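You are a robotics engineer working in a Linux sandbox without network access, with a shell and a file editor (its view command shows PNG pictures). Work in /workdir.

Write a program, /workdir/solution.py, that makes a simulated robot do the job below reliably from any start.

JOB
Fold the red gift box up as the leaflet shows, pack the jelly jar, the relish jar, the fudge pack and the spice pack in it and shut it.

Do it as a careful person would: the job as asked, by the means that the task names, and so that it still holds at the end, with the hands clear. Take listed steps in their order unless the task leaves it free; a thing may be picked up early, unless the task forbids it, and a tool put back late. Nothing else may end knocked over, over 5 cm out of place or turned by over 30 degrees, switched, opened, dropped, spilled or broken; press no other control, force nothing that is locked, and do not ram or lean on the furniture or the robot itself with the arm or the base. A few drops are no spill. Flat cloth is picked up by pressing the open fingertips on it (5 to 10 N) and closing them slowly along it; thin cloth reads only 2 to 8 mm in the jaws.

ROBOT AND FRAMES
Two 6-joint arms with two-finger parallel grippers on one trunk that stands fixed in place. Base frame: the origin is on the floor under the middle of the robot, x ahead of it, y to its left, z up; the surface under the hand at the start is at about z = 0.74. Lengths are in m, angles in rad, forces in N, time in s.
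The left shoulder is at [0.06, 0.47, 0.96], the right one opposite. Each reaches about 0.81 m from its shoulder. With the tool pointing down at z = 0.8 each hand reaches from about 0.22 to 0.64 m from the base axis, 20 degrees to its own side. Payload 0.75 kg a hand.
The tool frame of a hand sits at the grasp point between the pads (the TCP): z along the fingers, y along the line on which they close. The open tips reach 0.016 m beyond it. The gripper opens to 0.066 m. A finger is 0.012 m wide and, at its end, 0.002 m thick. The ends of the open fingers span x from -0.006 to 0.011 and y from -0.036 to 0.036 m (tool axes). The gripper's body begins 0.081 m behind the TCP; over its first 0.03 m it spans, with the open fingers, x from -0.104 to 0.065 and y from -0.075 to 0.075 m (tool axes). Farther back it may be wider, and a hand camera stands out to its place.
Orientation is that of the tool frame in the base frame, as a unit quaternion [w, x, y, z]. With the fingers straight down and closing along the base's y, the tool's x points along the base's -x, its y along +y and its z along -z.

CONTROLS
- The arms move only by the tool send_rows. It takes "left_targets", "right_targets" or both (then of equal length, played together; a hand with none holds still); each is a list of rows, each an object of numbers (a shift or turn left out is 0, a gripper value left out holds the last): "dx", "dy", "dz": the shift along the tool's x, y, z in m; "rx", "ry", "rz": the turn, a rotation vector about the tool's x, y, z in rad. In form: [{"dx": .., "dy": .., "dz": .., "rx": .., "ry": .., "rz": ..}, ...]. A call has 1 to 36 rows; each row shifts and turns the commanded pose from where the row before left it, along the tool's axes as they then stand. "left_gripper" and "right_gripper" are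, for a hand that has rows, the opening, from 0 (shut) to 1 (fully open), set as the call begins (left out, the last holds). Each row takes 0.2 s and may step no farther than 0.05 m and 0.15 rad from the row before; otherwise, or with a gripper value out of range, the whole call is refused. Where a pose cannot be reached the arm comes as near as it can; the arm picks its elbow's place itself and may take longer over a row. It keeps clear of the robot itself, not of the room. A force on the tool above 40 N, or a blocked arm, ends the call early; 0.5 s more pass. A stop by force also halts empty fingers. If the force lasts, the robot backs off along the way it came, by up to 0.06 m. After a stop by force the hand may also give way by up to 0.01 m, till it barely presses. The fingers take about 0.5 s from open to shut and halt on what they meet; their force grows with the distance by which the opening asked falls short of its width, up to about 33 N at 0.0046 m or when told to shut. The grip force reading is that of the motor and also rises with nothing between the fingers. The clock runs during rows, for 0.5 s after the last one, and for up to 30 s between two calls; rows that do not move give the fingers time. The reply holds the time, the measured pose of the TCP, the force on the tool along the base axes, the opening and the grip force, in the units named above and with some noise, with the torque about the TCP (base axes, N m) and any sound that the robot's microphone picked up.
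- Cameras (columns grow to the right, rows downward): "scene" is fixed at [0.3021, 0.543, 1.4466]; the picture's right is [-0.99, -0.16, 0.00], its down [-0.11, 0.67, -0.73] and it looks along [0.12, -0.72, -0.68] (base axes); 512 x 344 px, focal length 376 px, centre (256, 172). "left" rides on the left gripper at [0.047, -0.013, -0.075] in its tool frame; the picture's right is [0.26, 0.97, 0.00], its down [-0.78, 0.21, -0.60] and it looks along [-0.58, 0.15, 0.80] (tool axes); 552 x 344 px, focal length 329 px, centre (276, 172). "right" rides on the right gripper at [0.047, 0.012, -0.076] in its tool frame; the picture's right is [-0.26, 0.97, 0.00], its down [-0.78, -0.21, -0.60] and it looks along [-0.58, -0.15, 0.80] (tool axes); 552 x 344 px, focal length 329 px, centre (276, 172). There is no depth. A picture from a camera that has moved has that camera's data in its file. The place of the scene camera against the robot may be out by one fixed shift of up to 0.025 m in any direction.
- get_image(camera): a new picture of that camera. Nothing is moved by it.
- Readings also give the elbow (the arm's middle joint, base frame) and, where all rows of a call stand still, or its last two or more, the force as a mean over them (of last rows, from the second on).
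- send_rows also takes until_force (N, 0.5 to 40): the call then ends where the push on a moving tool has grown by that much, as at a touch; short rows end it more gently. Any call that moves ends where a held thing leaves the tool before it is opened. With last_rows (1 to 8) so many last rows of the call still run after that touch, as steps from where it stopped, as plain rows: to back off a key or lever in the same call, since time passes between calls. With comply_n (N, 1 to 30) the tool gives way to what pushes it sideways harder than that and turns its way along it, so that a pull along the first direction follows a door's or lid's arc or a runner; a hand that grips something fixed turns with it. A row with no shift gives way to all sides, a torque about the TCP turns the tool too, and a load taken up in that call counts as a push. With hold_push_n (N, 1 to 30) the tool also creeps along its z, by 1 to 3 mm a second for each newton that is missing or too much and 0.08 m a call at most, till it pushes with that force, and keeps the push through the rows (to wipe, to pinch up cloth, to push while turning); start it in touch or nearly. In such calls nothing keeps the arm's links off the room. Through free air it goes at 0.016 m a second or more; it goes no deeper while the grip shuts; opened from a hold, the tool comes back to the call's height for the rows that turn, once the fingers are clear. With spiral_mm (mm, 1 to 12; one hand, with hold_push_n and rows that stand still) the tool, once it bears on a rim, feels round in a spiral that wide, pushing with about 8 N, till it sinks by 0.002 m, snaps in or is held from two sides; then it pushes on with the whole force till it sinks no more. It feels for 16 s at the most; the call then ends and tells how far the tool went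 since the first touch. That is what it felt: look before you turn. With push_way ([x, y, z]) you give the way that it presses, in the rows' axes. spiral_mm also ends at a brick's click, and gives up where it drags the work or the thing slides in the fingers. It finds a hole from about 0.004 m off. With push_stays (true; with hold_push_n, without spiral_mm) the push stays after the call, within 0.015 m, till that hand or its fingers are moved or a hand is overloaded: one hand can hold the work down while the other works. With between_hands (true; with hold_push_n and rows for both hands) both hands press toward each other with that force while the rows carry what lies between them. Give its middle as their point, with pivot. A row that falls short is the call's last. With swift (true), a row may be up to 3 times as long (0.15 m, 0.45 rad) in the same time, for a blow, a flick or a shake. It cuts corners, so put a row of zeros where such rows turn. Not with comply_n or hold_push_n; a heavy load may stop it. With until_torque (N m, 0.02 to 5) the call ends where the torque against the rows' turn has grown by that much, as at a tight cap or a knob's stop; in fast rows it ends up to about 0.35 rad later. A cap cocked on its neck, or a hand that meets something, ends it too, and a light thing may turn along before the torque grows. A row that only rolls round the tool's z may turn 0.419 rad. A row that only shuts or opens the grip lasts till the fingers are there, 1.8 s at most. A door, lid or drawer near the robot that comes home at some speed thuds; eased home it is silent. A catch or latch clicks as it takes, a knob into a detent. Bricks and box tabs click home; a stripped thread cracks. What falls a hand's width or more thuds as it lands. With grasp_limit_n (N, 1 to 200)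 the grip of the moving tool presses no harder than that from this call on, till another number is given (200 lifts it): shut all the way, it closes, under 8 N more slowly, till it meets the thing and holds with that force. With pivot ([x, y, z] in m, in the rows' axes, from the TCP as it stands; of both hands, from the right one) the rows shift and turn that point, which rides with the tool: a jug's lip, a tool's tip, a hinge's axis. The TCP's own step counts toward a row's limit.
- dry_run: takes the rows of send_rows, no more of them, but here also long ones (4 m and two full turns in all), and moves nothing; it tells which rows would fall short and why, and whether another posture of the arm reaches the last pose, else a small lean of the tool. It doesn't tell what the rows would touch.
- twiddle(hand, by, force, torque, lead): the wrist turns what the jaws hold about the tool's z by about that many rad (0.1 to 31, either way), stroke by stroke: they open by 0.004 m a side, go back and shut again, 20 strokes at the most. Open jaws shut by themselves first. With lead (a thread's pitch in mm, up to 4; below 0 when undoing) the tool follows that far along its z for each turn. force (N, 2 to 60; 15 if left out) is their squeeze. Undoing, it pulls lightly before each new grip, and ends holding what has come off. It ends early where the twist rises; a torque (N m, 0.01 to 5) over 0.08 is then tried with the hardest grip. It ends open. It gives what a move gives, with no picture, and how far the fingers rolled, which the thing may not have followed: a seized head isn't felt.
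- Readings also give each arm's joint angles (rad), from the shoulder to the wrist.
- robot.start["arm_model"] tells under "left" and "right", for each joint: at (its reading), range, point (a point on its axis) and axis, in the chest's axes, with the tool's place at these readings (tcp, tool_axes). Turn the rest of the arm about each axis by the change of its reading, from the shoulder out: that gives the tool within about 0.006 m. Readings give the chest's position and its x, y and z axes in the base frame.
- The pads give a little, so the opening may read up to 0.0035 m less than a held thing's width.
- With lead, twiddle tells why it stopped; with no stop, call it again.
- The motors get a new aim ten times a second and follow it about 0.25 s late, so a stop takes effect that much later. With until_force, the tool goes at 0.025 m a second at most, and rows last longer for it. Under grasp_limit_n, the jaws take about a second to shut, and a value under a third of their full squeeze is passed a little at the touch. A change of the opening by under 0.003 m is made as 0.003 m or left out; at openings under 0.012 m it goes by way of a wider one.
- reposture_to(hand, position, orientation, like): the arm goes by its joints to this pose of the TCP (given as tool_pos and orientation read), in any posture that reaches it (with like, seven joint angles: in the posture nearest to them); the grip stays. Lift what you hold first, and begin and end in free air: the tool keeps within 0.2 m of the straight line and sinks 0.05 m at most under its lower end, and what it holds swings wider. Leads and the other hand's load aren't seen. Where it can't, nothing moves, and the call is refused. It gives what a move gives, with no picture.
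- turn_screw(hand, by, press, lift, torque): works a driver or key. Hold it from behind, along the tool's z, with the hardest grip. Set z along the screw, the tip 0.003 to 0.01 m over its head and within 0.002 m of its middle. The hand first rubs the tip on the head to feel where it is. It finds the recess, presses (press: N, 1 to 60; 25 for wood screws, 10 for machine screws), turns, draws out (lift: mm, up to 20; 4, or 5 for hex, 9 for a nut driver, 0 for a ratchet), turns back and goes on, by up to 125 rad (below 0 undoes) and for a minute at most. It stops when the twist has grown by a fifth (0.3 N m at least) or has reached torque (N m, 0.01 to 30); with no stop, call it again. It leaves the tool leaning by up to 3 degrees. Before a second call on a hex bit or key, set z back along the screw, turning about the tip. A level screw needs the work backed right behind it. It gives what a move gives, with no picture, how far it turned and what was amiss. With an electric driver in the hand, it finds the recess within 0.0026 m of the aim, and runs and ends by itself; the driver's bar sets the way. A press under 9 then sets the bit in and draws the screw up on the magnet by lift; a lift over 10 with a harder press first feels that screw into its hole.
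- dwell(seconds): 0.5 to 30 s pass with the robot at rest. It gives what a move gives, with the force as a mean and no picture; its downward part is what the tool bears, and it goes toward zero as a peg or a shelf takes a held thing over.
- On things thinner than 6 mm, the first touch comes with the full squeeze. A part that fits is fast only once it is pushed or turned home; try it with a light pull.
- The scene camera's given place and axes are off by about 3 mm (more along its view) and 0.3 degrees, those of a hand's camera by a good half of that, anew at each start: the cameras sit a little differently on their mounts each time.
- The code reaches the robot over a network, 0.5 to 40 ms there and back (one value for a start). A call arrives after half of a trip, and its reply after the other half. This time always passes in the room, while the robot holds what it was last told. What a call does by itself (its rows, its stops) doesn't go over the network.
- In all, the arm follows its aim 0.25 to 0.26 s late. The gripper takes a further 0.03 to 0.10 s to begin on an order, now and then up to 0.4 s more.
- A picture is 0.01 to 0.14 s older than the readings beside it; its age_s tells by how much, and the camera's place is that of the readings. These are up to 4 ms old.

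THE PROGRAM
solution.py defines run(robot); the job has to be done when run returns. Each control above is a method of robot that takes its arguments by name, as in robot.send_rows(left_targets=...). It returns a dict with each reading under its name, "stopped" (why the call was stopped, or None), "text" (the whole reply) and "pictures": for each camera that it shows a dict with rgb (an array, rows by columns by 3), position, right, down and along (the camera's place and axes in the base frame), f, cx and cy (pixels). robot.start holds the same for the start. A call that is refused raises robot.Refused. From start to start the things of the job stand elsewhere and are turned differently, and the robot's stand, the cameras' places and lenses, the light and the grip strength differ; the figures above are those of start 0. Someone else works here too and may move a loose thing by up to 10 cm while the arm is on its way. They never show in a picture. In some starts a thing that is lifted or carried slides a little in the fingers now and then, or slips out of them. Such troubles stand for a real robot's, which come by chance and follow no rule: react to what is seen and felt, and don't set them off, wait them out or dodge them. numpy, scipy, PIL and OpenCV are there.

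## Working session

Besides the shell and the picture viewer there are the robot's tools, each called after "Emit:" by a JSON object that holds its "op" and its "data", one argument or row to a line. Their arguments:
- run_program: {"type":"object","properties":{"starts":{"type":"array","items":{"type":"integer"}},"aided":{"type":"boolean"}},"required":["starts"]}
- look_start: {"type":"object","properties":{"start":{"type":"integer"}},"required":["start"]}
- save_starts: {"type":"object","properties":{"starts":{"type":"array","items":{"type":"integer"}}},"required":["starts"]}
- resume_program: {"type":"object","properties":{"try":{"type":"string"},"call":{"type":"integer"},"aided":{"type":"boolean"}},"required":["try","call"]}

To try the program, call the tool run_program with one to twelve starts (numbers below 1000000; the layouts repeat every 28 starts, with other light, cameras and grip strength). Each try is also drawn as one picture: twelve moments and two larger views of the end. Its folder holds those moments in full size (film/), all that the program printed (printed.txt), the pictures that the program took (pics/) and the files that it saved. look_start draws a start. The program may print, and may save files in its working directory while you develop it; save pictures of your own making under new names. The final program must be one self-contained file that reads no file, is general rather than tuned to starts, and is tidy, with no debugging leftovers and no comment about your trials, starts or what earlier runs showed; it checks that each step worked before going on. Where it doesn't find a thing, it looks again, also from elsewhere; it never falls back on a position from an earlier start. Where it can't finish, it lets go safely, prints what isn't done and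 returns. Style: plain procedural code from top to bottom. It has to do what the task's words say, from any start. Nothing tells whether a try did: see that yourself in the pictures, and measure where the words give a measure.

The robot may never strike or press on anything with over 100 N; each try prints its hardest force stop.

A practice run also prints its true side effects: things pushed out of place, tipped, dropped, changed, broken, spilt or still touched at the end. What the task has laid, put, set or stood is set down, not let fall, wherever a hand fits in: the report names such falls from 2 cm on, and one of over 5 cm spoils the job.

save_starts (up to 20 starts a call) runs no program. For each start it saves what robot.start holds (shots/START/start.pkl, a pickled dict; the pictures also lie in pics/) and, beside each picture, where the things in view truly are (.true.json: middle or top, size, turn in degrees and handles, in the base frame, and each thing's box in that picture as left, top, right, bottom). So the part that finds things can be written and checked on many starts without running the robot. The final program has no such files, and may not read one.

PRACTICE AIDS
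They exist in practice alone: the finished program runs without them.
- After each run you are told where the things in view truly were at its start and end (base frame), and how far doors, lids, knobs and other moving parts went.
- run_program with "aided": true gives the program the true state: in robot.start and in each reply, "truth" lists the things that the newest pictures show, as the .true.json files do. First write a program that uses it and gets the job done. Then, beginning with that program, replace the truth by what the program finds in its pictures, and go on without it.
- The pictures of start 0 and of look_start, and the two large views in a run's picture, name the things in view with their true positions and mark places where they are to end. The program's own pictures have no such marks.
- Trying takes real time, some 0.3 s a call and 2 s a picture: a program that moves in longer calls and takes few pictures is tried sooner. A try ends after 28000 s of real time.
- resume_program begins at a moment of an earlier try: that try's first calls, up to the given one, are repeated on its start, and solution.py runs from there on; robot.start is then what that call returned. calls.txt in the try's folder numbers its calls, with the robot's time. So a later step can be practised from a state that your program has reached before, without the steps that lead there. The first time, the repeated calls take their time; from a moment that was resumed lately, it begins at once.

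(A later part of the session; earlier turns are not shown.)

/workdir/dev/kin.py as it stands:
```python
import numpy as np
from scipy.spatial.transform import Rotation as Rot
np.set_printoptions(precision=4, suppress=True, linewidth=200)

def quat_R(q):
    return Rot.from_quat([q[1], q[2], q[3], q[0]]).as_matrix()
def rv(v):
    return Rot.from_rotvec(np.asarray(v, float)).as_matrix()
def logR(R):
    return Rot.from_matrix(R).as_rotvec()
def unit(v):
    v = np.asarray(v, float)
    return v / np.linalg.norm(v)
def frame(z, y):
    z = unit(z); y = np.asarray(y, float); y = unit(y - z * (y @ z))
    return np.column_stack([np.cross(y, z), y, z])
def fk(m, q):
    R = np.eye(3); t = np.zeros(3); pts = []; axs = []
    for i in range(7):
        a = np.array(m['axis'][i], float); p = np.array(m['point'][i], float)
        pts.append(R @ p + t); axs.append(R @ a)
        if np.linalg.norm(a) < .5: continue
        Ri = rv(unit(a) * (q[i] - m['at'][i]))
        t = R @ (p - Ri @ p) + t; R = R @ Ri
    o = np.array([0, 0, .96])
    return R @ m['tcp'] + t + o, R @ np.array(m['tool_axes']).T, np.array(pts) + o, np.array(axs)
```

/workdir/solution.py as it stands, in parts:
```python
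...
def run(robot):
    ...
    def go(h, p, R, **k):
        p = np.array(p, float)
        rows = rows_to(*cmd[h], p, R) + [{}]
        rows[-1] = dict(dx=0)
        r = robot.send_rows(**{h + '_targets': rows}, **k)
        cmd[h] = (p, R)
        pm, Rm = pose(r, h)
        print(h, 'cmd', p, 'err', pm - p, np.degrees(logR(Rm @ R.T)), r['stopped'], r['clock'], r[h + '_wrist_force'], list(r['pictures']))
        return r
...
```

View /workdir/runs/003_start0/film.png

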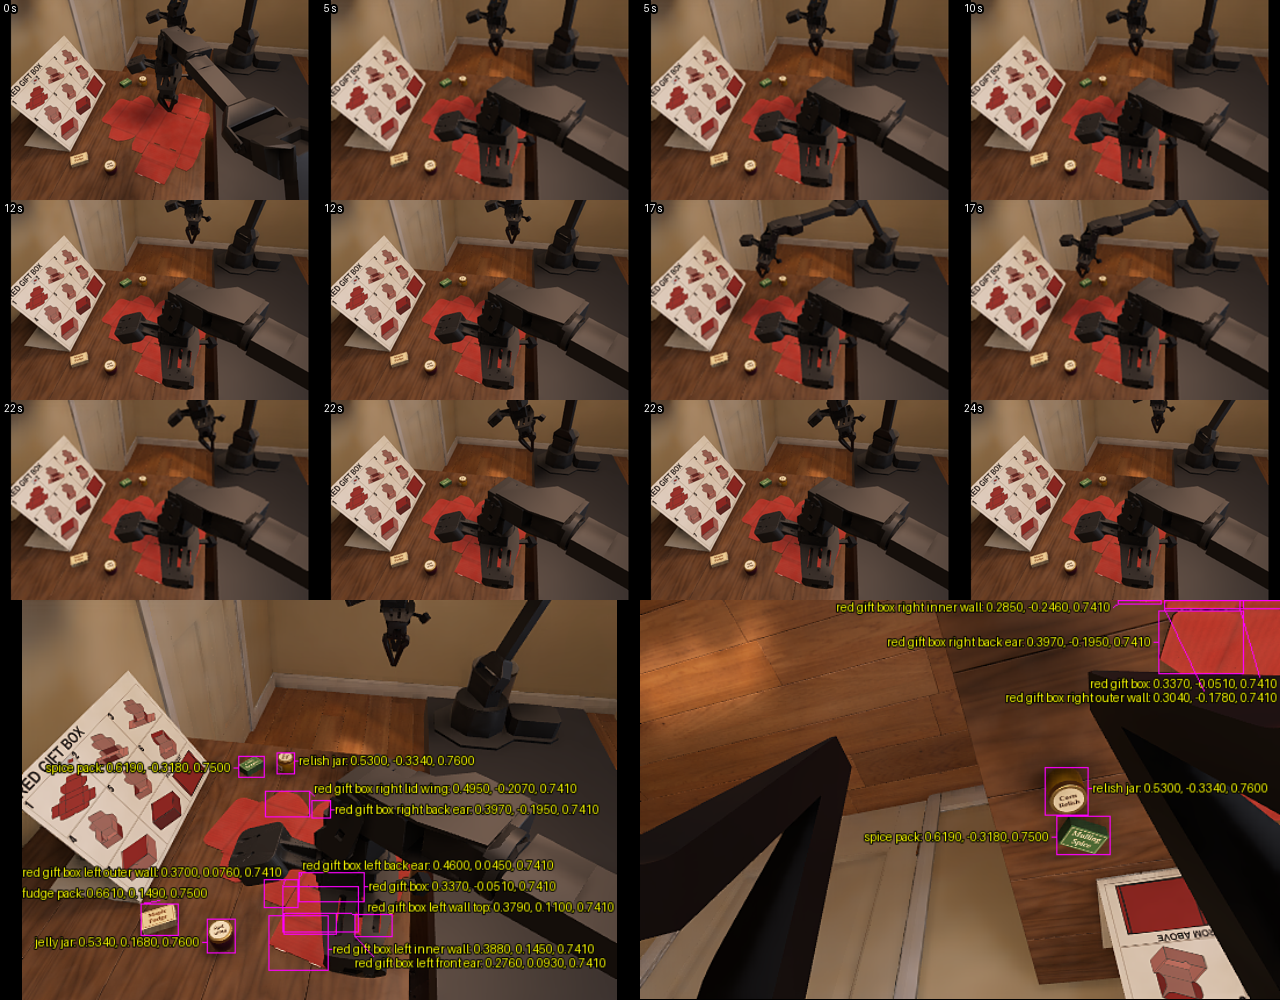

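```bash
cd /workdir; python3 -c "
from PIL import Image
import numpy as np
ims=[np.array(Image.open(f'runs/003_start0/pics/{n}_right.png').convert('RGB').rotate(180).resize((828,516),Image.LANCZOS)) for n in ['014','016','021','023']]
Image.fromarray(np.vstack([np.hstack(ims[:2]),np.hstack(ims[2:])])).save('v/a.png')
"
```

```text
(no output)
```

View /workdir/v/a.png

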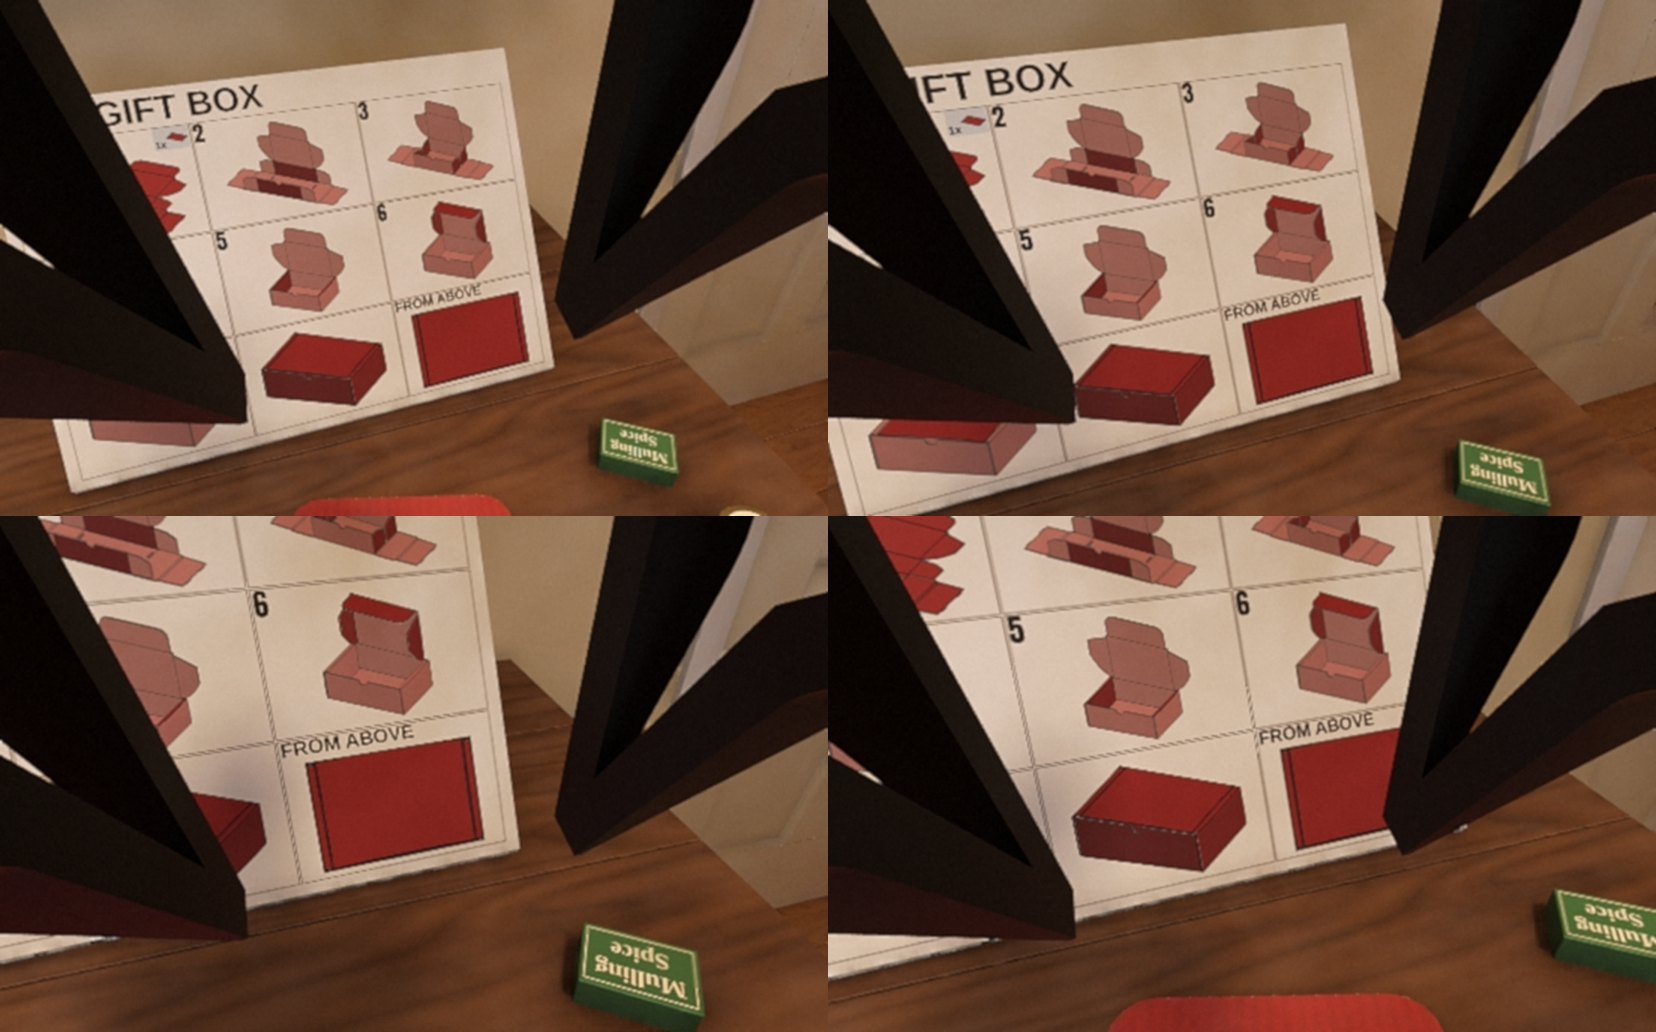

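```bash
cd /workdir; cat > dev/rect.py <<'EOF'
import pickle, json, numpy as np, cv2
from PIL import Image
def proj(cam,P):
    d=P-np.array(cam['position']); z=d@np.array(cam['along'])
    return np.stack([cam['cx']+cam['f']*(d@np.array(cam['right']))/z, cam['cy']+cam['f']*(d@np.array(cam['down']))/z],-1)
def truth(i):
    th={}
    for c in ['scene','left','right']:
        for t in json.load(open(f'/workdir/shots/{i}/pics/000_{c}.true.json'))['things']: th[t['name']]=t
    return th
if __name__=='__main__':
    res=0.0005
    U,V=np.meshgrid(np.arange(0.34,-0.16,-res),np.arange(0.27,-0.27,-res),indexing='ij')
    out=[]
    for i in [12,2,14,26,0,16,17,3,9,25,22,7,27]:
        s=pickle.load(open(f'shots/{i}/start.pkl','rb')); b=truth(i)['red gift box']; a=np.radians(b['yaw']+90)
        P=np.stack([b['centre'][0]+U*np.cos(a)-V*np.sin(a),b['centre'][1]+U*np.sin(a)+V*np.cos(a),U*0+0.743],-1)
        cam=s['pictures']['scene']; px=proj(cam,P).astype(np.float32)
        out.append(cv2.remap(cam['rgb'],px[...,0]-.5,px[...,1]-.5,cv2.INTER_CUBIC))
    ref=out[0]
    def red(im):
        im=im.astype(np.float32); return cv2.GaussianBlur(np.clip((im[...,0]-1.9*im[...,1])/(im[...,0]+10)*3,0,1),(0,0),2)
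    al=[ref]
    for im in out[1:]:
        w=np.eye(2,3,dtype=np.float32)
        m=(im.astype(int)[...,0]-im[...,2]>25).astype(np.uint8)
        try:
            _,w=cv2.findTransformECC(red(ref),red(im),w,cv2.MOTION_EUCLIDEAN,(3,50,1e-5),m,5)
            al.append(cv2.warpAffine(im,w,im.shape[1::-1],flags=cv2.INTER_LINEAR+cv2.WARP_INVERSE_MAP)); print(w[:,2])
        except Exception as e: print('x')
    im=np.median(al,0).astype(np.uint8)
    im=np.clip(im*1.3,0,255).astype(np.uint8)
    for u in np.arange(-0.15,0.34,0.05):
        y=int((0.34-u)/res); cv2.line(im,(0,y),(20,y),(255,255,255),1); cv2.putText(im,f'{u:.2f}',(22,y+4),0,0.4,(255,255,255))
    for v in np.arange(-0.25,0.26,0.05):
        x=int((0.27-v)/res); cv2.line(im,(x,0),(x,20),(255,255,255),1); cv2.putText(im,f'{v:.2f}',(x-14,32),0,0.4,(255,255,255))
    Image.fromarray(im).save('v/a.png')
EOF
python3 dev/rect.py
```

```text
[-10.332319 -11.541405]
[ 16.56625  -21.161604]
[ 34.799755 -10.837207]
[-49.51634     2.3998613]
[-18.982693 -23.246237]
[-39.79957  -30.471586]
[13.55026   -3.8967266]
[-6.195627    0.24615113]
[ -8.628215 -14.869504]
[  2.8082395 -24.971071 ]
[0.9809251  0.03947741]
[7.067618 6.635692]
```

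View /workdir/v/a.png

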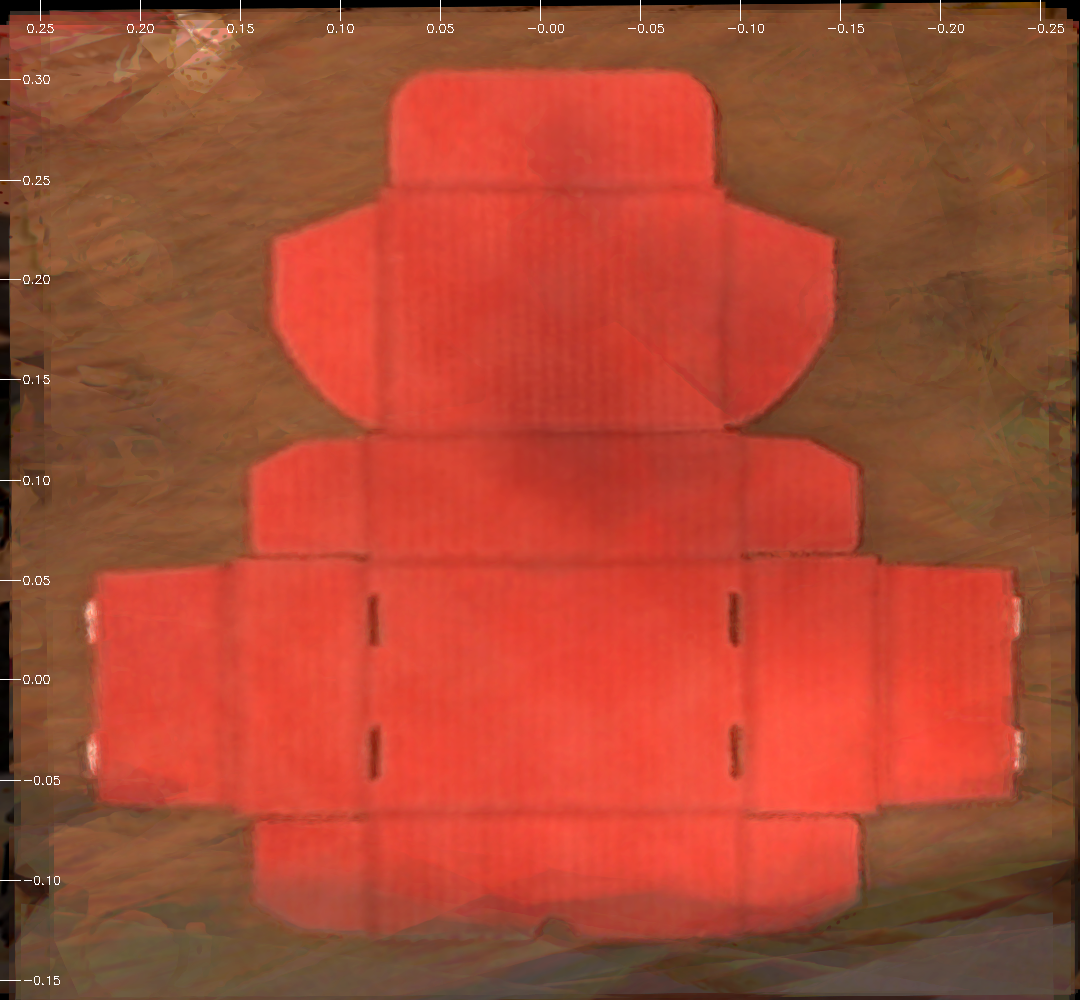

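```bash
cd /workdir/dev; cat >> kin.py <<'EOF'

def ik(m, p, R, q0, iters=60):
    q = np.array(q0, float); idx = [0, 1, 3, 4, 5, 6]
    lo, hi = np.array(m['range']).T
    for _ in range(iters):
        t, Rt, pts, axs = fk(m, q)
        e = np.r_[p - t, 0.2 * logR(R @ Rt.T)]
        if np.linalg.norm(e) < 2e-5: break
        J = np.array([np.r_[np.cross(axs[i], t - pts[i]), 0.2 * axs[i]] for i in idx]).T
        dq = J.T @ np.linalg.solve(J @ J.T + 1e-5 * np.eye(6), e)
        q[idx] += dq * min(1, 0.3 / np.abs(dq).max())
        q = np.clip(q, lo, hi)
    return q, np.linalg.norm(e)
EOF
cat > exp.py <<'EOF'
import pickle
HANDS = ('left', 'right')
DOWN = frame([0, 0, -1], [0, 1, 0])
S = {}
def pose(r, h):
    return np.array(r[h + '_tool_pos']), quat_R(r[h + '_orientation'])
def init(robot, cmd=None):
    S['robot'] = robot; S['r'] = robot.start; S['log'] = []
    S['cmd'] = cmd or {h: pose(robot.start, h) for h in HANDS}
    S['model'] = robot.start.get('arm_model')
    S['truth'] = {}; note(robot.start)
def note(r):
    t = r.get('truth') or []
    if isinstance(t, dict): t = t['things']
    for x in t: S['truth'][x['name'].replace('red gift box ', '')] = x
    S['seen'] = [x['name'].replace('red gift box ', '') for x in t]
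def angles():
    return ' '.join('%s=%.0f' % (''.join(w[0] for w in n.split()), S['truth'][n]['now']) for n in sorted(S['seen']) if abs(S['truth'][n].get('now', 0)) > .5) + ' box %s %s' % (S['truth']['red gift box']['centre'], S['truth']['red gift box']['yaw'])
def path(p0, R0, p1, R1, step=0.04, turn=0.12):
    w = logR(R0.T @ R1)
    n = int(max(1, np.ceil(np.linalg.norm(p1 - p0) / step), np.ceil(np.linalg.norm(w) / turn)))
    return [(p0 + (p1 - p0) * i / n, R0 @ rv(w * i / n)) for i in range(1, n + 1)]
def play(poses, **k):
    n = max(len(v) for v in poses.values())
    for a in range(0, n, 36):
        args = dict(k)
        for h, seq in poses.items():
            seq = (list(seq) + [seq[-1]] * n)[a:min(n, a + 36)]
            p, R = S['cmd'][h]; rows = []
            for p1, R1 in seq:
                d = R.T @ (p1 - p); w = logR(R.T @ R1)
                rows.append(dict(zip(('dx', 'dy', 'dz', 'rx', 'ry', 'rz'), map(float, np.r_[d, w])))); p, R = p1, R1
            S['cmd'][h] = (p, R); args[h + '_targets'] = rows
        r = S['robot'].send_rows(**args); S['r'] = r; note(r)
        extra = [l for l in r['text'].split('\n') if not l.startswith(('left_', 'right_', 'chest', 'clock', 'left joints', 'right joints'))]
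        S['log'].append(dict(r={a: b for a, b in r.items() if a != 'pictures'}, cmd=dict(S['cmd']), hands=list(poses)))
        for h in poses:
            pm, Rm = pose(r, h); p, R = S['cmd'][h]
            print('%.1f' % r['clock'], h[0], 'cmd', p, 'err', np.round((pm - p) * 1000, 1), 'F', r[h + '_wrist_force'], 'gap', r[h + '_finger_gap'], extra or '')
            if r['stopped'] or any('reach' in l for l in extra): S['cmd'][h] = (pm, Rm)
        if r['stopped']: break
    return r
def go(h, p, R=None, step=0.04, turn=0.12, grip=None, **k):
    if R is None: R = S['cmd'][h][1]
    if grip is not None: k[h + '_gripper'] = grip
    return play({h: path(*S['cmd'][h], np.array(p, float), R, step, turn)}, **k)
def snap(*cams):
    for c in cams:
        r = S['robot'].get_image(camera=c); note(r)
        S['log'].append(dict(pic=r['pictures'][c], cam=c, r={a: b for a, b in S['r'].items() if a != 'pictures'}, truth=r.get('truth')))
        print('  pic', c, angles())
    return r['pictures'][c]
def save():
    pickle.dump(S['log'], open('log.pkl', 'wb'))
EOF
cat > mk.sh <<'EOF'
#!/bin/bash
cd /workdir/dev; cat kin.py exp.py "$@" > ../solution.py
EOF
chmod +x mk.sh
cat > e2.py <<'EOF'
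def run(robot):
    init(robot)
    go('left', [0.33, 0.15, 0.97], DOWN)
    go('right', [0.33, -0.25, 1.0], DOWN)
    Rr = frame([0.0, 0.85, -0.52], [1, 0, 0])
    Rr = Rr if Rr[2, 0] < 0 else frame([0.0, 0.85, -0.52], [-1, 0, 0])
    Rr = frame([0.0, 0.8, -0.6], [-1, 0, 0]) if frame([0.0, 0.8, -0.6], [-1, 0, 0])[2, 0] < 0 else frame([0.0, 0.8, -0.6], [1, 0, 0])
    print(Rr)
    go('right', [0.33, -0.05, 0.95], Rr)
    snap('right')
    go('left', [0.33, 0.15, 0.97], DOWN, grip=0); snap('right')
    go('left', [0.33, 0.15, 0.97], rv([0, 0, 1.57]) @ DOWN); snap('right')
    go('left', [0.33, 0.15, 0.97], grip=1); snap('right')
    go('right', [0.33, 0.04, 0.95], Rr); snap('right')
    go('left', [0.33, 0.15, 0.97], grip=0); snap('right')
    go('left', [0.33, 0.15, 0.97], DOWN); snap('right')
    go('right', [0.33, -0.15, 0.99], Rr); snap('right')
    go('left', [0.33, 0.15, 0.97], rv([0, 0, 1.57]) @ DOWN, grip=1); snap('right')
    save()
EOF
./mk.sh e2.py
```

```text
(no output)
```

Emit:
{"op": "run_program", "data": {
  "starts": [0],
  "aided": true
}}

```text
start 0: the program ran to its end; ended at 23 s after 20 calls; force stops 0; side effects: none; picture: runs/004_start0/film.png
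truly, at the start (base frame, m): red gift box middle [0.337, -0.051, 0.741], turned -105.0 degrees; jelly jar middle [0.534, 0.168, 0.76], turned 33.0 degrees; red gift box inside top [0.341, -0.052, 0.743], turned -105.0 degrees; relish jar middle [0.53, -0.334, 0.76], turned 94.0 degrees; fudge pack middle [0.661, 0.149, 0.75], turned -149.0 degrees; spice pack middle [0.619, -0.318, 0.75], turned 56.0 degrees; red gift box left outer wall middle [0.37, 0.076, 0.741], turned to 0.0 degrees (shut 90.0, open 0.0); red gift box left wall top middle [0.379, 0.11, 0.741], turned to 0.0 degrees (shut 90.0, open 0.0); red gift box left front ear middle [0.276, 0.093, 0.741], turned to -0.0 degrees (shut 90.0, open 0.0); red gift box left inner wall middle [0.388, 0.145, 0.741], turned to 0.0 degrees (shut 90.0, open 0.0); red gift box right back ear middle [0.397, -0.195, 0.741], turned to 0.0 degrees (shut 90.0, open 0.0); red gift box right wall top middle [0.294, -0.212, 0.741], turned to 0.0 degrees (shut 90.0, open 0.0); red gift box right outer wall middle [0.304, -0.178, 0.741], turned to 0.0 degrees (shut 90.0, open 0.0); red gift box left back ear middle [0.46, 0.045, 0.741], turned to 0.0 degrees (shut 90.0, open 0.0); red gift box right inner wall middle [0.285, -0.246, 0.741], turned to 0.0 degrees (shut 90.0, open 0.0); red gift box front wall middle [0.244, -0.026, 0.741], turned to 0.0 degrees (shut 90.0, open 0.0)
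truly, at the end (base frame, m): red gift box middle [0.337, -0.051, 0.741], turned -105.0 degrees; jelly jar middle [0.534, 0.168, 0.76], turned 33.0 degrees; relish jar middle [0.53, -0.334, 0.76], turned 94.0 degrees; fudge pack middle [0.661, 0.149, 0.75], turned -149.0 degrees; spice pack middle [0.619, -0.318, 0.75], turned 56.0 degrees; red gift box left inner wall middle [0.388, 0.145, 0.741], turned to 0.0 degrees (shut 90.0, open 0.0); red gift box left wall top middle [0.379, 0.11, 0.741], turned to 0.0 degrees (shut 90.0, open 0.0); red gift box left front ear middle [0.276, 0.093, 0.741], turned to -0.0 degrees (shut 90.0, open 0.0); red gift box left outer wall middle [0.37, 0.076, 0.741], turned to 0.0 degrees (shut 90.0, open 0.0); red gift box right outer wall middle [0.304, -0.178, 0.741], turned to 0.0 degrees (shut 90.0, open 0.0); red gift box right back ear middle [0.397, -0.195, 0.741], turned to 0.0 degrees (shut 90.0, open 0.0); red gift box right inner wall middle [0.285, -0.246, 0.741], turned to 0.0 degrees (shut 90.0, open 0.0); red gift box right front ear middle [0.213, -0.146, 0.741], turned to -0.0 degrees (shut 90.0, open 0.0); red gift box back wall middle [0.43, -0.075, 0.741], turned to -0.0 degrees (shut 90.0, open 0.0); red gift box front wall middle [0.244, -0.026, 0.741], turned to 0.0 degrees (shut 90.0, open 0.0); red gift box left back ear middle [0.46, 0.045, 0.741], turned to 0.0 degrees (shut 90.0, open 0.0)
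truly, parts that move: red gift box left outer wall turns from 90 (shut) to 0 (open) degrees: 0 at the start, 0 to 0 on the way, 0 at the end; red gift box left wall top turns from 90 (shut) to 0 (open) degrees: 0 at the start, 0 to 0 on the way, 0 at the end; red gift box left front ear turns from 90 (shut) to 0 (open) degrees: -0 at the start, -0 to -0 on the way, -0 at the end; red gift box left inner wall turns from 90 (shut) to 0 (open) degrees: 0 at the start, 0 to 0 on the way, 0 at the end; red gift box right back ear turns from 90 (shut) to 0 (open) degrees: 0 at the start, 0 to 0 on the way, 0 at the end; red gift box right wall top turns from 90 (shut) to 0 (open) degrees: 0 at the start, 0 to 0 on the way, 0 at the end; red gift box right outer wall turns from 90 (shut) to 0 (open) degrees: 0 at the start, 0 to 0 on the way, 0 at the end; red gift box left back ear turns from 90 (shut) to 0 (open) degrees: 0 at the start, 0 to 0 on the way, 0 at the end
1.2 l cmd [0.33 0.15 0.97] err [-1.8 -3.8 -3.1] F [9.9, -12.1, 0.7] gap 0.066 
2.1 r cmd [ 0.33 -0.25  1.  ] err [ 0.1  0.5 -1.3] F [9.2, 7.7, 1.8] gap 0.066 
[[-0.  -1.   0. ]
 [-0.6  0.   0.8]
 [-0.8  0.  -0.6]]
5.6 r cmd [ 0.33 -0.05  0.95] err [-3.4 -3.1  0.2] F [-8.1, -6.4, 0.9] gap 0.066 
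  pic right  box [0.337, -0.051, 0.741] -105.0
6.8 l cmd [0.33 0.15 0.97] err [-2.4 -2.3 -3.4] F [5.4, -6.3, -1.5] gap 0.0 
  pic right  box [0.337, -0.051, 0.741] -105.0
10.1 l cmd [0.33 0.15 0.97] err [-0.4 -1.4 -3.9] F [7.4, -8.3, 0.7] gap 0.0 
  pic right  box [0.337, -0.051, 0.741] -105.0
11.6 l cmd [0.33 0.15 0.97] err [-0.5 -1.4 -3.9] F [-1.2, 0.5, 0.3] gap 0.066 
  pic right  box [0.337, -0.051, 0.741] -105.0
12.8 r cmd [0.33 0.04 0.95] err [ 0.  -2.5 -0.8] F [-6.5, -10.1, 1.1] gap 0.066 
  pic right  box [0.337, -0.051, 0.741] -105.0
13.9 l cmd [0.33 0.15 0.97] err [-0.5 -1.4 -3.9] F [0.1, -0.5, -0.6] gap 0.0 
  pic right  box [0.337, -0.051, 0.741] -105.0
17.2 l cmd [0.33 0.15 0.97] err [-0.3 -0.5 -4.3] F [5.9, -8.3, -1.3] gap 0.0 
  pic right  box [0.337, -0.051, 0.741] -105.0
18.8 r cmd [ 0.33 -0.15  0.99] err [ 4.9  4.3 -2. ] F [9.5, 5.5, -2.1] gap 0.066 
  pic right  box [0.337, -0.051, 0.741] -105.0
22.5 l cmd [0.33 0.15 0.97] err [-0.4  0.5 -3.4] F [4.0, -5.0, -1.9] gap 0.0657 
  pic right  box [0.337, -0.051, 0.741] -105.0
```

```bash
cd /workdir; cat > dev/mont.py <<'EOF'
import sys, glob, pickle, numpy as np
from PIL import Image, ImageDraw
# usage: mont.py run [cols] [scale] [from] [to]
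d=sorted(glob.glob(f'/workdir/runs/{sys.argv[1]}*'))[-1]
cols=int(sys.argv[2]) if len(sys.argv)>2 else 3
sc=float(sys.argv[3]) if len(sys.argv)>3 else 1
fs=[f for f in sorted(glob.glob(d+'/pics/*.png')) if not f.split('/')[-1].startswith('000')]
if len(sys.argv)>4: fs=eval('fs['+sys.argv[4]+']') if ':' in sys.argv[4] else [fs[int(i)] for i in sys.argv[4].split(',')]
W,H=int(552*sc),int(344*sc)
out=Image.new('RGB',(W*cols,H*((len(fs)+cols-1)//cols)))
for i,f in enumerate(fs):
    im=Image.open(f).convert('RGB')
    if 'scene' not in f: im=im.rotate(180)
    im=Image.fromarray((255*(np.array(im)/255.)**0.7).astype(np.uint8))
    im=im.resize((int(im.width*sc),H),Image.LANCZOS); ImageDraw.Draw(im).text((3,3),f.split('/')[-1],fill=(255,255,0))
    out.paste(im,(W*(i%cols),H*(i//cols)))
out.save('/workdir/v/a.png'); print(d,len(fs))
EOF
python3 dev/mont.py 004
```

```text
/workdir/runs/004_start0 9
```

View /workdir/v/a.png

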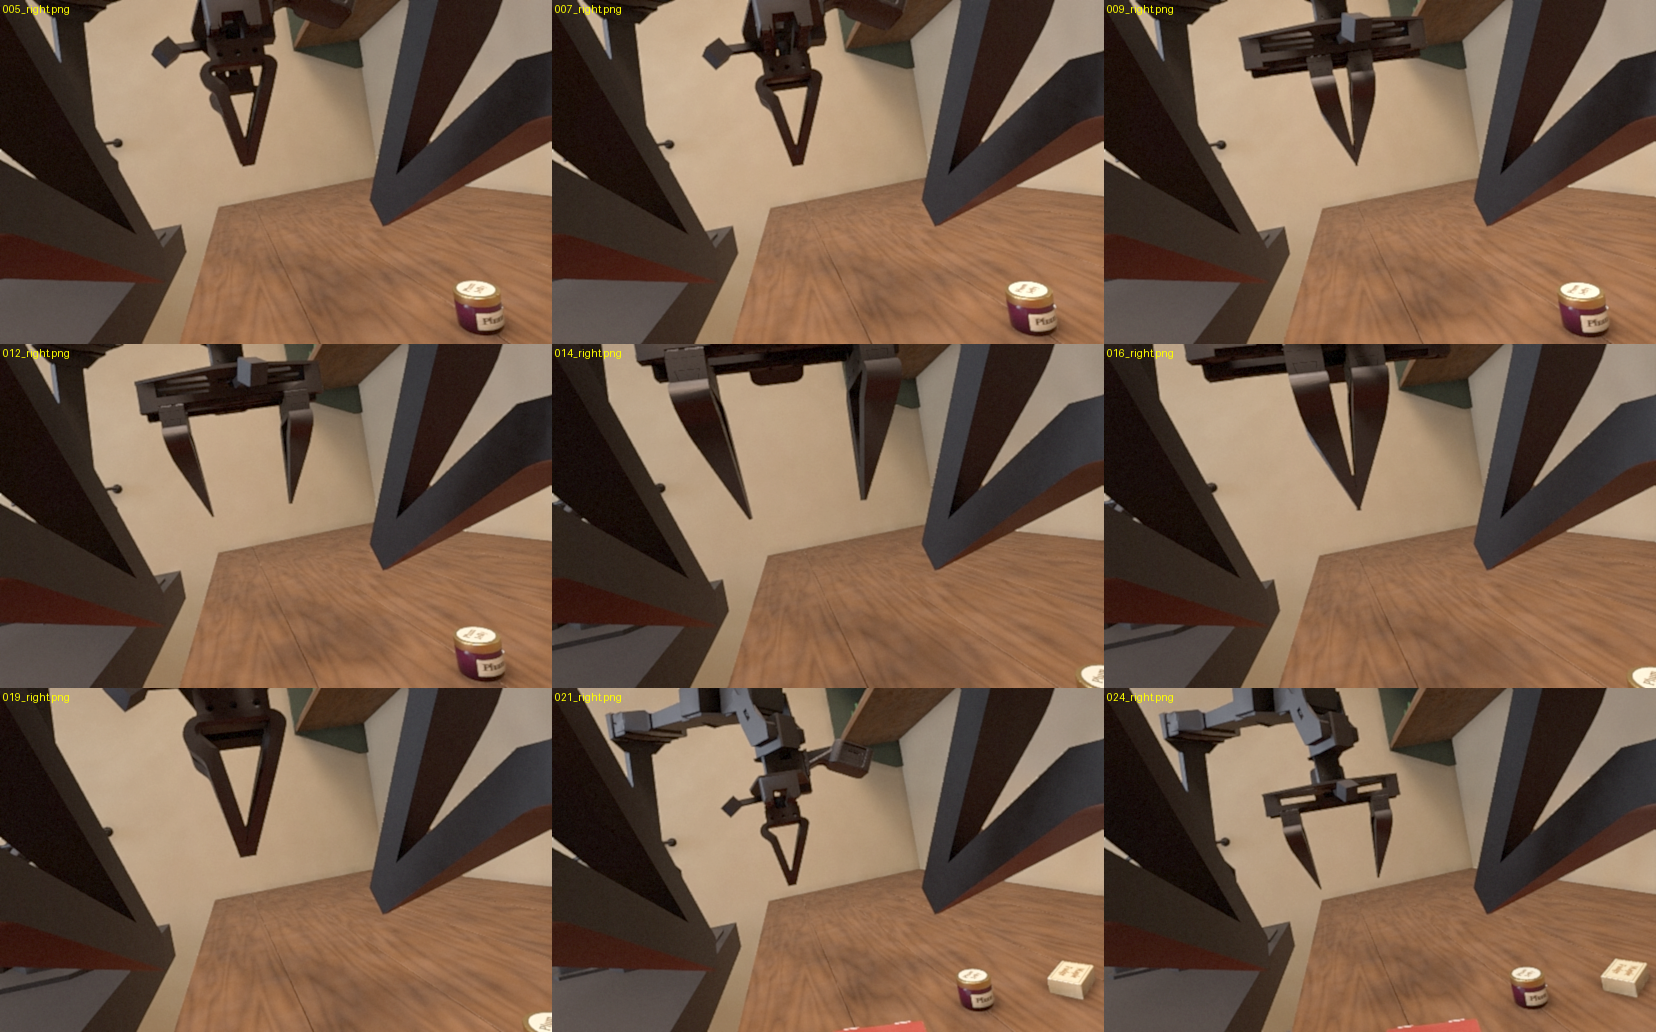

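```bash
cd /workdir; ls runs/004_start0; cat > /tmp/a.py <<'EOF'
import sys; sys.path.insert(0,'/workdir/dev')
from kin import *; from rect import proj
import pickle, cv2
from PIL import Image
L=[l for l in pickle.load(open('/workdir/runs/004_start0/log.pkl','rb')) if 'pic' in l]
out=[]
res=0.0005
for i,ax in [(1,0),(7,0),(2,1),(3,1),(6,0),(5,1)]:
    l=L[i]; p=np.array(l['r']['left_tool_pos']); R=quat_R(l['r']['left_orientation'])
    Z,A=np.meshgrid(np.arange(-0.22,0.03,res),np.arange(-0.13,0.13,res),indexing='ij')
    P=p+Z[...,None]*R[:,2]+A[...,None]*R[:,ax]
    px=proj(l['pic'],P).astype(np.float32)
    im=cv2.remap(l['pic']['rgb'],px[...,0]-.5,px[...,1]-.5,cv2.INTER_CUBIC); im=(255*(im/255)**.6).astype(np.uint8)
    for z in np.arange(-0.2,0.03,0.02):
        y=int((z+.22)/res); im[y,::4]=(0,255,255); cv2.putText(im,f'{z:.2f}',(2,y-2),0,0.35,(255,255,0))
    for a in np.arange(-0.12,0.13,0.02):
        x=int((a+.13)/res); im[::4,x]=(0,255,255); cv2.putText(im,f'{a*100:.0f}',(x+2,12),0,0.35,(255,255,0))
    out.append(im)
Image.fromarray(np.vstack([np.hstack(out[:3]),np.hstack(out[3:])])).save('/workdir/v/a.png')
EOF
python3 /tmp/a.py
```

```text
calls.txt
film
film.png
log.pkl
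pics
printed.txt
solution.py
```

View /workdir/v/a.png

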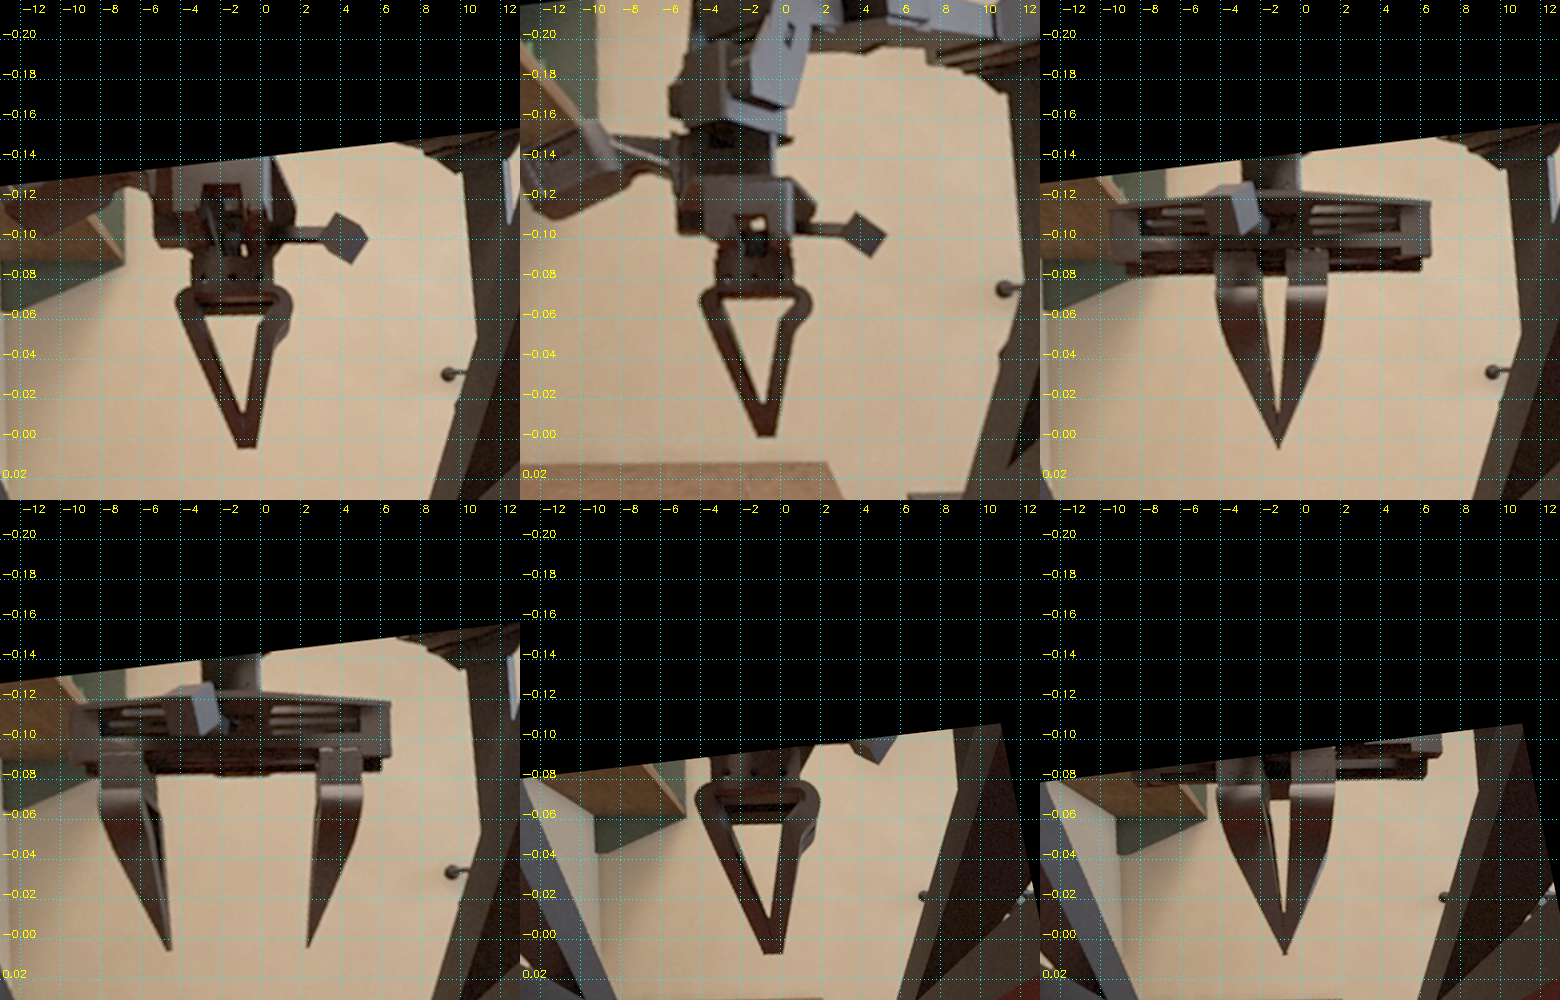

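```bash
cd /workdir/dev; cat >> exp.py <<'EOF'
TZ = 0.74
def box_frame():
    b = S['truth']['red gift box']; a = np.radians(b['yaw'] + 90)
    S['o'] = np.array([b['centre'][0], b['centre'][1], TZ]); S['B'] = rv([0, 0, a])
def W(u, v, z):
    return S['o'] + S['B'] @ np.array([u, v, z], float)
def d2r(a): return np.radians(a)
def tip(h, P, R, off=(0.0025, 0, 0.016), **k):
    return go(h, np.array(P) - R @ np.array(off), R, **k)
def tip_at(h, off=(0.0025, 0, 0.016)):
    p, R = pose(S['r'], h); return S['B'].T @ (p + R @ np.array(off) - S['o'])
EOF
cat > e3.py <<'EOF'
def run(robot):
    init(robot); box_frame(); B = S['B']
    RL = B @ rv([-d2r(25), 0, 0]) @ DOWN
    tip('left', W(0, 0.06, 0.1), RL, grip=0)
    snap('left')
    for z in [0.03, 0.01, 0.005, 0, -0.005, -0.01, -0.015]:
        tip('left', W(0, 0.06, z), RL); print('   tip', tip_at('left'))
    snap('left')
    RR = B @ rv([d2r(57), 0, 0]) @ DOWN
    off = (0.0025, -0.034, 0.016)
    tip('right', W(0, -0.26, 0.1), RR, off, grip=1)
    snap('right')
    for z in [0.03, 0.01, 0.005, 0, -0.005, -0.01]:
        tip('right', W(0, -0.26, z), RR, off); print('   tip', tip_at('right', off))
    snap('right', 'scene')
    for v in [-0.24, -0.23, -0.22, -0.21, -0.2]:
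        tip('right', W(0, v, -0.01), RR, off); print('   tip', tip_at('right', off))
        snap('right')
    snap('scene')
    save()
EOF
./mk.sh e3.py
```

```text
(no output)
```

Emit:
{"op": "run_program", "data": {
  "starts": [16],
  "aided": true
}}

```text
start 16: the program ran to its end; ended at 19 s after 31 calls; force stops 4, the hardest at 43 N; side effects: gift box is still touched; picture: runs/005_start16/film.png
truly, at the start (base frame, m): red gift box middle [0.316, -0.018, 0.741], turned -81.0 degrees; jelly jar middle [0.481, 0.254, 0.76], turned -15.0 degrees; red gift box inside top [0.319, -0.018, 0.743], turned -81.0 degrees; relish jar middle [0.468, -0.225, 0.76], turned 135.0 degrees; fudge pack middle [0.57, 0.22, 0.75], turned 140.0 degrees; spice pack middle [0.565, -0.192, 0.75], turned 5.0 degrees; red gift box right outer wall middle [0.336, -0.148, 0.741], turned to 0.0 degrees (shut 90.0, open 0.0); red gift box right wall top middle [0.342, -0.183, 0.741], turned to 0.0 degrees (shut 90.0, open 0.0); red gift box right back ear middle [0.429, -0.125, 0.741], turned to 0.0 degrees (shut 90.0, open 0.0); red gift box right front ear middle [0.241, -0.156, 0.741], turned to -0.0 degrees (shut 90.0, open 0.0); red gift box right inner wall middle [0.348, -0.218, 0.741], turned to 0.0 degrees (shut 90.0, open 0.0); red gift box left wall top middle [0.289, 0.146, 0.741], turned to 0.0 degrees (shut 90.0, open 0.0); red gift box left outer wall middle [0.295, 0.111, 0.741], turned to 0.0 degrees (shut 90.0, open 0.0); red gift box left inner wall middle [0.283, 0.181, 0.741], turned to 0.0 degrees (shut 90.0, open 0.0); red gift box left back ear middle [0.39, 0.119, 0.741], turned to 0.0 degrees (shut 90.0, open 0.0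); red gift box back wall middle [0.411, -0.003, 0.741], turned to -0.0 degrees (shut 90.0, open 0.0)
truly, at the end (base frame, m): red gift box middle [0.319, -0.025, 0.741], turned -81.0 degrees; jelly jar middle [0.481, 0.254, 0.76], turned -15.0 degrees; red gift box inside top [0.323, -0.024, 0.743], turned -81.0 degrees; relish jar middle [0.468, -0.225, 0.76], turned 135.0 degrees; fudge pack middle [0.57, 0.22, 0.75], turned 140.0 degrees; spice pack middle [0.565, -0.192, 0.75], turned 5.0 degrees; red gift box right inner wall middle [0.352, -0.225, 0.742], turned to -0.0 degrees (shut 90.0, open 0.0); red gift box right wall top middle [0.347, -0.19, 0.742], turned to -0.0 degrees (shut 90.0, open 0.0); red gift box left outer wall middle [0.298, 0.104, 0.742], turned to 0.0 degrees (shut 90.0, open 0.0); red gift box right outer wall middle [0.341, -0.154, 0.742], turned to 0.1 degrees (shut 90.0, open 0.0); red gift box front wall middle [0.224, -0.041, 0.742], turned to 0.1 degrees (shut 90.0, open 0.0); red gift box left wall top middle [0.292, 0.139, 0.742], turned to -0.0 degrees (shut 90.0, open 0.0); red gift box left front ear middle [0.205, 0.081, 0.742], turned to 0.0 degrees (shut 90.0, open 0.0); red gift box back wall middle [0.415, -0.009, 0.741], turned to -0.0 degrees (shut 90.0, open 0.0); red gift box left back ear middle [0.393, 0.112, 0.742], turned to 0.0 degrees (shut 90.0, open 0.0); red gift box right back ear middle [0.433, -0.132, 0.742], turned to 0.0 degrees (shut 90.0, open 0.0)
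truly, parts that move: red gift box right outer wall turns from 90 (shut) to 0 (open) degrees: 0 at the start, 0 to 0.1 on the way, 0.1 at the end; red gift box right wall top turns from 90 (shut) to 0 (open) degrees: 0 at the start, 0 to 0 on the way, -0 at the end; red gift box right back ear turns from 90 (shut) to 0 (open) degrees: 0 at the start, 0 to 0 on the way, 0 at the end; red gift box right front ear turns from 90 (shut) to 0 (open) degrees: -0 at the start, -0 to -0 on the way, -0 at the end; red gift box right inner wall turns from 90 (shut) to 0 (open) degrees: 0 at the start, 0 to 0 on the way, -0 at the end; red gift box left wall top turns from 90 (shut) to 0 (open) degrees: 0 at the start, 0 to 0 on the way, -0 at the end; red gift box left outer wall turns from 90 (shut) to 0 (open) degrees: 0 at the start, 0 to 0 on the way, 0 at the end; red gift box left inner wall turns from 90 (shut) to 0 (open) degrees: 0 at the start, 0 to 0 on the way, -0 at the end
2.7  3.5] F [-6.0, -1.6, 5.2] gap 0.066 
   tip [-0.0029 -0.2564  0.0334]
11.1 r cmd [ 0.3583 -0.2694  0.7872] err [-3.3  4.4  3.7] F [-5.9, -2.0, 5.1] gap 0.066 
   tip [-0.0027 -0.2547  0.0136]
11.8 r cmd [ 0.3583 -0.2694  0.7822] err [-2.5  4.6  3.4] F [-5.6, -0.7, 5.0] gap 0.066 
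   tip [-0.0018 -0.2546  0.0083]
12.6 r cmd [ 0.3583 -0.2694  0.7772] err [-2.5  4.7  2.8] F [-5.7, -1.2, 7.0] gap 0.066 
   tip [-0.0019 -0.2545  0.0027]
13.3 r cmd [ 0.3583 -0.2694  0.7722] err [-2.1  4.3  5.4] F [-8.4, -2.8, 11.7] gap 0.0651 
   tip [-0.0015 -0.2549  0.0003]
14.0 r cmd [ 0.3583 -0.2694  0.7672] err [-1.7  3.5  9.3] F [-11.5, -5.6, 21.8] gap 0.0635 
   tip [-0.0017 -0.2554 -0.0008]
  pic right  box [0.319, -0.025, 0.741] -81.0
  pic scene  box [0.319, -0.025, 0.741] -81.0
14.8 r cmd [ 0.3552 -0.2496  0.7672] err [  4.8 -14.5   9.1] F [-6.9, -21.1, 24.1] gap 0.0635 
   tip [ 0.0011 -0.254  -0.0009]
  pic right  box [0.319, -0.025, 0.741] -81.0
15.8 r cmd [ 0.3537 -0.2397  0.7672] err [  8.7 -21.5  10.4] F [2.5, 0.2, 0.2] gap 0.0651 ['stops so far: 1, the hardest at 40 N', 'stopped in row 1 (right hand): the force on the tool passed its limit at 40 N (the readings are from after the stop); the commanded pose is now the measured one']
   tip [ 0.0039 -0.2514  0.0004]
  pic right  box [0.319, -0.025, 0.741] -81.0
16.9 r cmd [ 0.3521 -0.2299  0.7672] err [ 11.9 -29.8  10.5] F [2.5, -1.0, 1.5] gap 0.0648 ['stops so far: 2, the hardest at 43 N', 'stopped in row 1 (right hand): the force on the tool passed its limit at 43 N (the readings are from after the stop); the commanded pose is now the measured one']
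   tip [ 0.0054 -0.2503  0.0005]
  pic right  box [0.319, -0.025, 0.741] -81.0
17.9 r cmd [ 0.3505 -0.22    0.7672] err [ 15.6 -37.9  10.5] F [2.5, 0.2, 0.9] gap 0.0651 ['stops so far: 3, the hardest at 43 N', 'stopped in row 2 (right hand): the force on the tool passed its limit at 40 N (the readings are from after the stop); the commanded pose is now the measured one']
   tip [ 0.0078 -0.2487  0.0005]
  pic right  box [0.319, -0.025, 0.741] -81.0
19.0 r cmd [ 0.349  -0.2101  0.7672] err [ 20.  -43.8  10.3] F [-1.0, 2.1, -0.1] gap 0.0651 ['stops so far: 4, the hardest at 43 N', 'stopped in row 2 (right hand): the force on the tool passed its limit at 40 N (the readings are from after the stop); the commanded pose is now the measured one']
   tip [ 0.0112 -0.2454  0.0003]
  pic right  box [0.319, -0.025, 0.741] -81.0
  pic scene  box [0.319, -0.025, 0.741] -81.0
```

```bash
cd /workdir; head -24 runs/005_start16/printed.txt; python3 dev/mont.py 005
```

```text
1.6 l cmd [0.308  0.0483 0.8545] err [ 1.2 -0.2  6.4] F [1.7, -1.6, 3.9] gap 0.0 
  pic left  box [0.316, -0.018, 0.741] -81.0
2.5 l cmd [0.308  0.0483 0.7845] err [ 2.4 -3.2  6.4] F [0.0, -1.5, 4.2] gap 0.0 
   tip [0.0019 0.0564 0.0364]
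3.2 l cmd [0.308  0.0483 0.7645] err [ 1.5 -2.3  4.6] F [-1.0, 1.5, 5.1] gap 0.0 
   tip [0.0011 0.0575 0.0146]
4.0 l cmd [0.308  0.0483 0.7595] err [ 2.4 -3.1  5.8] F [0.7, -0.5, 5.1] gap 0.0 
   tip [0.0019 0.0565 0.0108]
4.7 l cmd [0.308  0.0483 0.7545] err [ 1.9 -2.5  5.9] F [-1.8, 2.7, 4.9] gap 0.0 
   tip [0.0015 0.0572 0.0059]
5.4 l cmd [0.308  0.0483 0.7495] err [ 2.8 -3.8 10.8] F [-2.9, 5.4, 12.5] gap 0.0 
   tip [0.0023 0.0556 0.0058]
6.3 l cmd [0.308  0.0483 0.7445] err [ 3.9 -6.  15.5] F [-5.3, 11.2, 22.6] gap 0.0 
   tip [0.003  0.0531 0.0056]
7.1 l cmd [0.308  0.0483 0.7395] err [ 5.3 -8.1 20.5] F [-6.6, 11.3, 24.3] gap 0.0 
   tip [0.0042 0.0506 0.0057]
  pic left  box [0.319, -0.024, 0.741] -81.0
9.4 r cmd [ 0.3583 -0.2694  0.8772] err [0.5 2.1 4.3] F [2.0, 0.0, 2.7] gap 0.066 
  pic right  box [0.319, -0.024, 0.741] -81.0
10.4 r cmd [ 0.3583 -0.2694  0.8072] err [-3.2  2.7  3.5] F [-6.0, -1.6, 5.2] gap 0.066 
   tip [-0.0029 -0.2564  0.0334]
11.1 r cmd [ 0.3583 -0.2694  0.7872] err [-3.3  4.4  3.7] F [-5.9, -2.0, 5.1] gap 0.066 
   tip [-0.0027 -0.2547  0.0136]
11.8 r cmd [ 0.3583 -0.2694  0.7822] err [-2.5  4.6  3.4] F [-5.6, -0.7, 5.0] gap 0.066 
/workdir/runs/005_start16 11
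```

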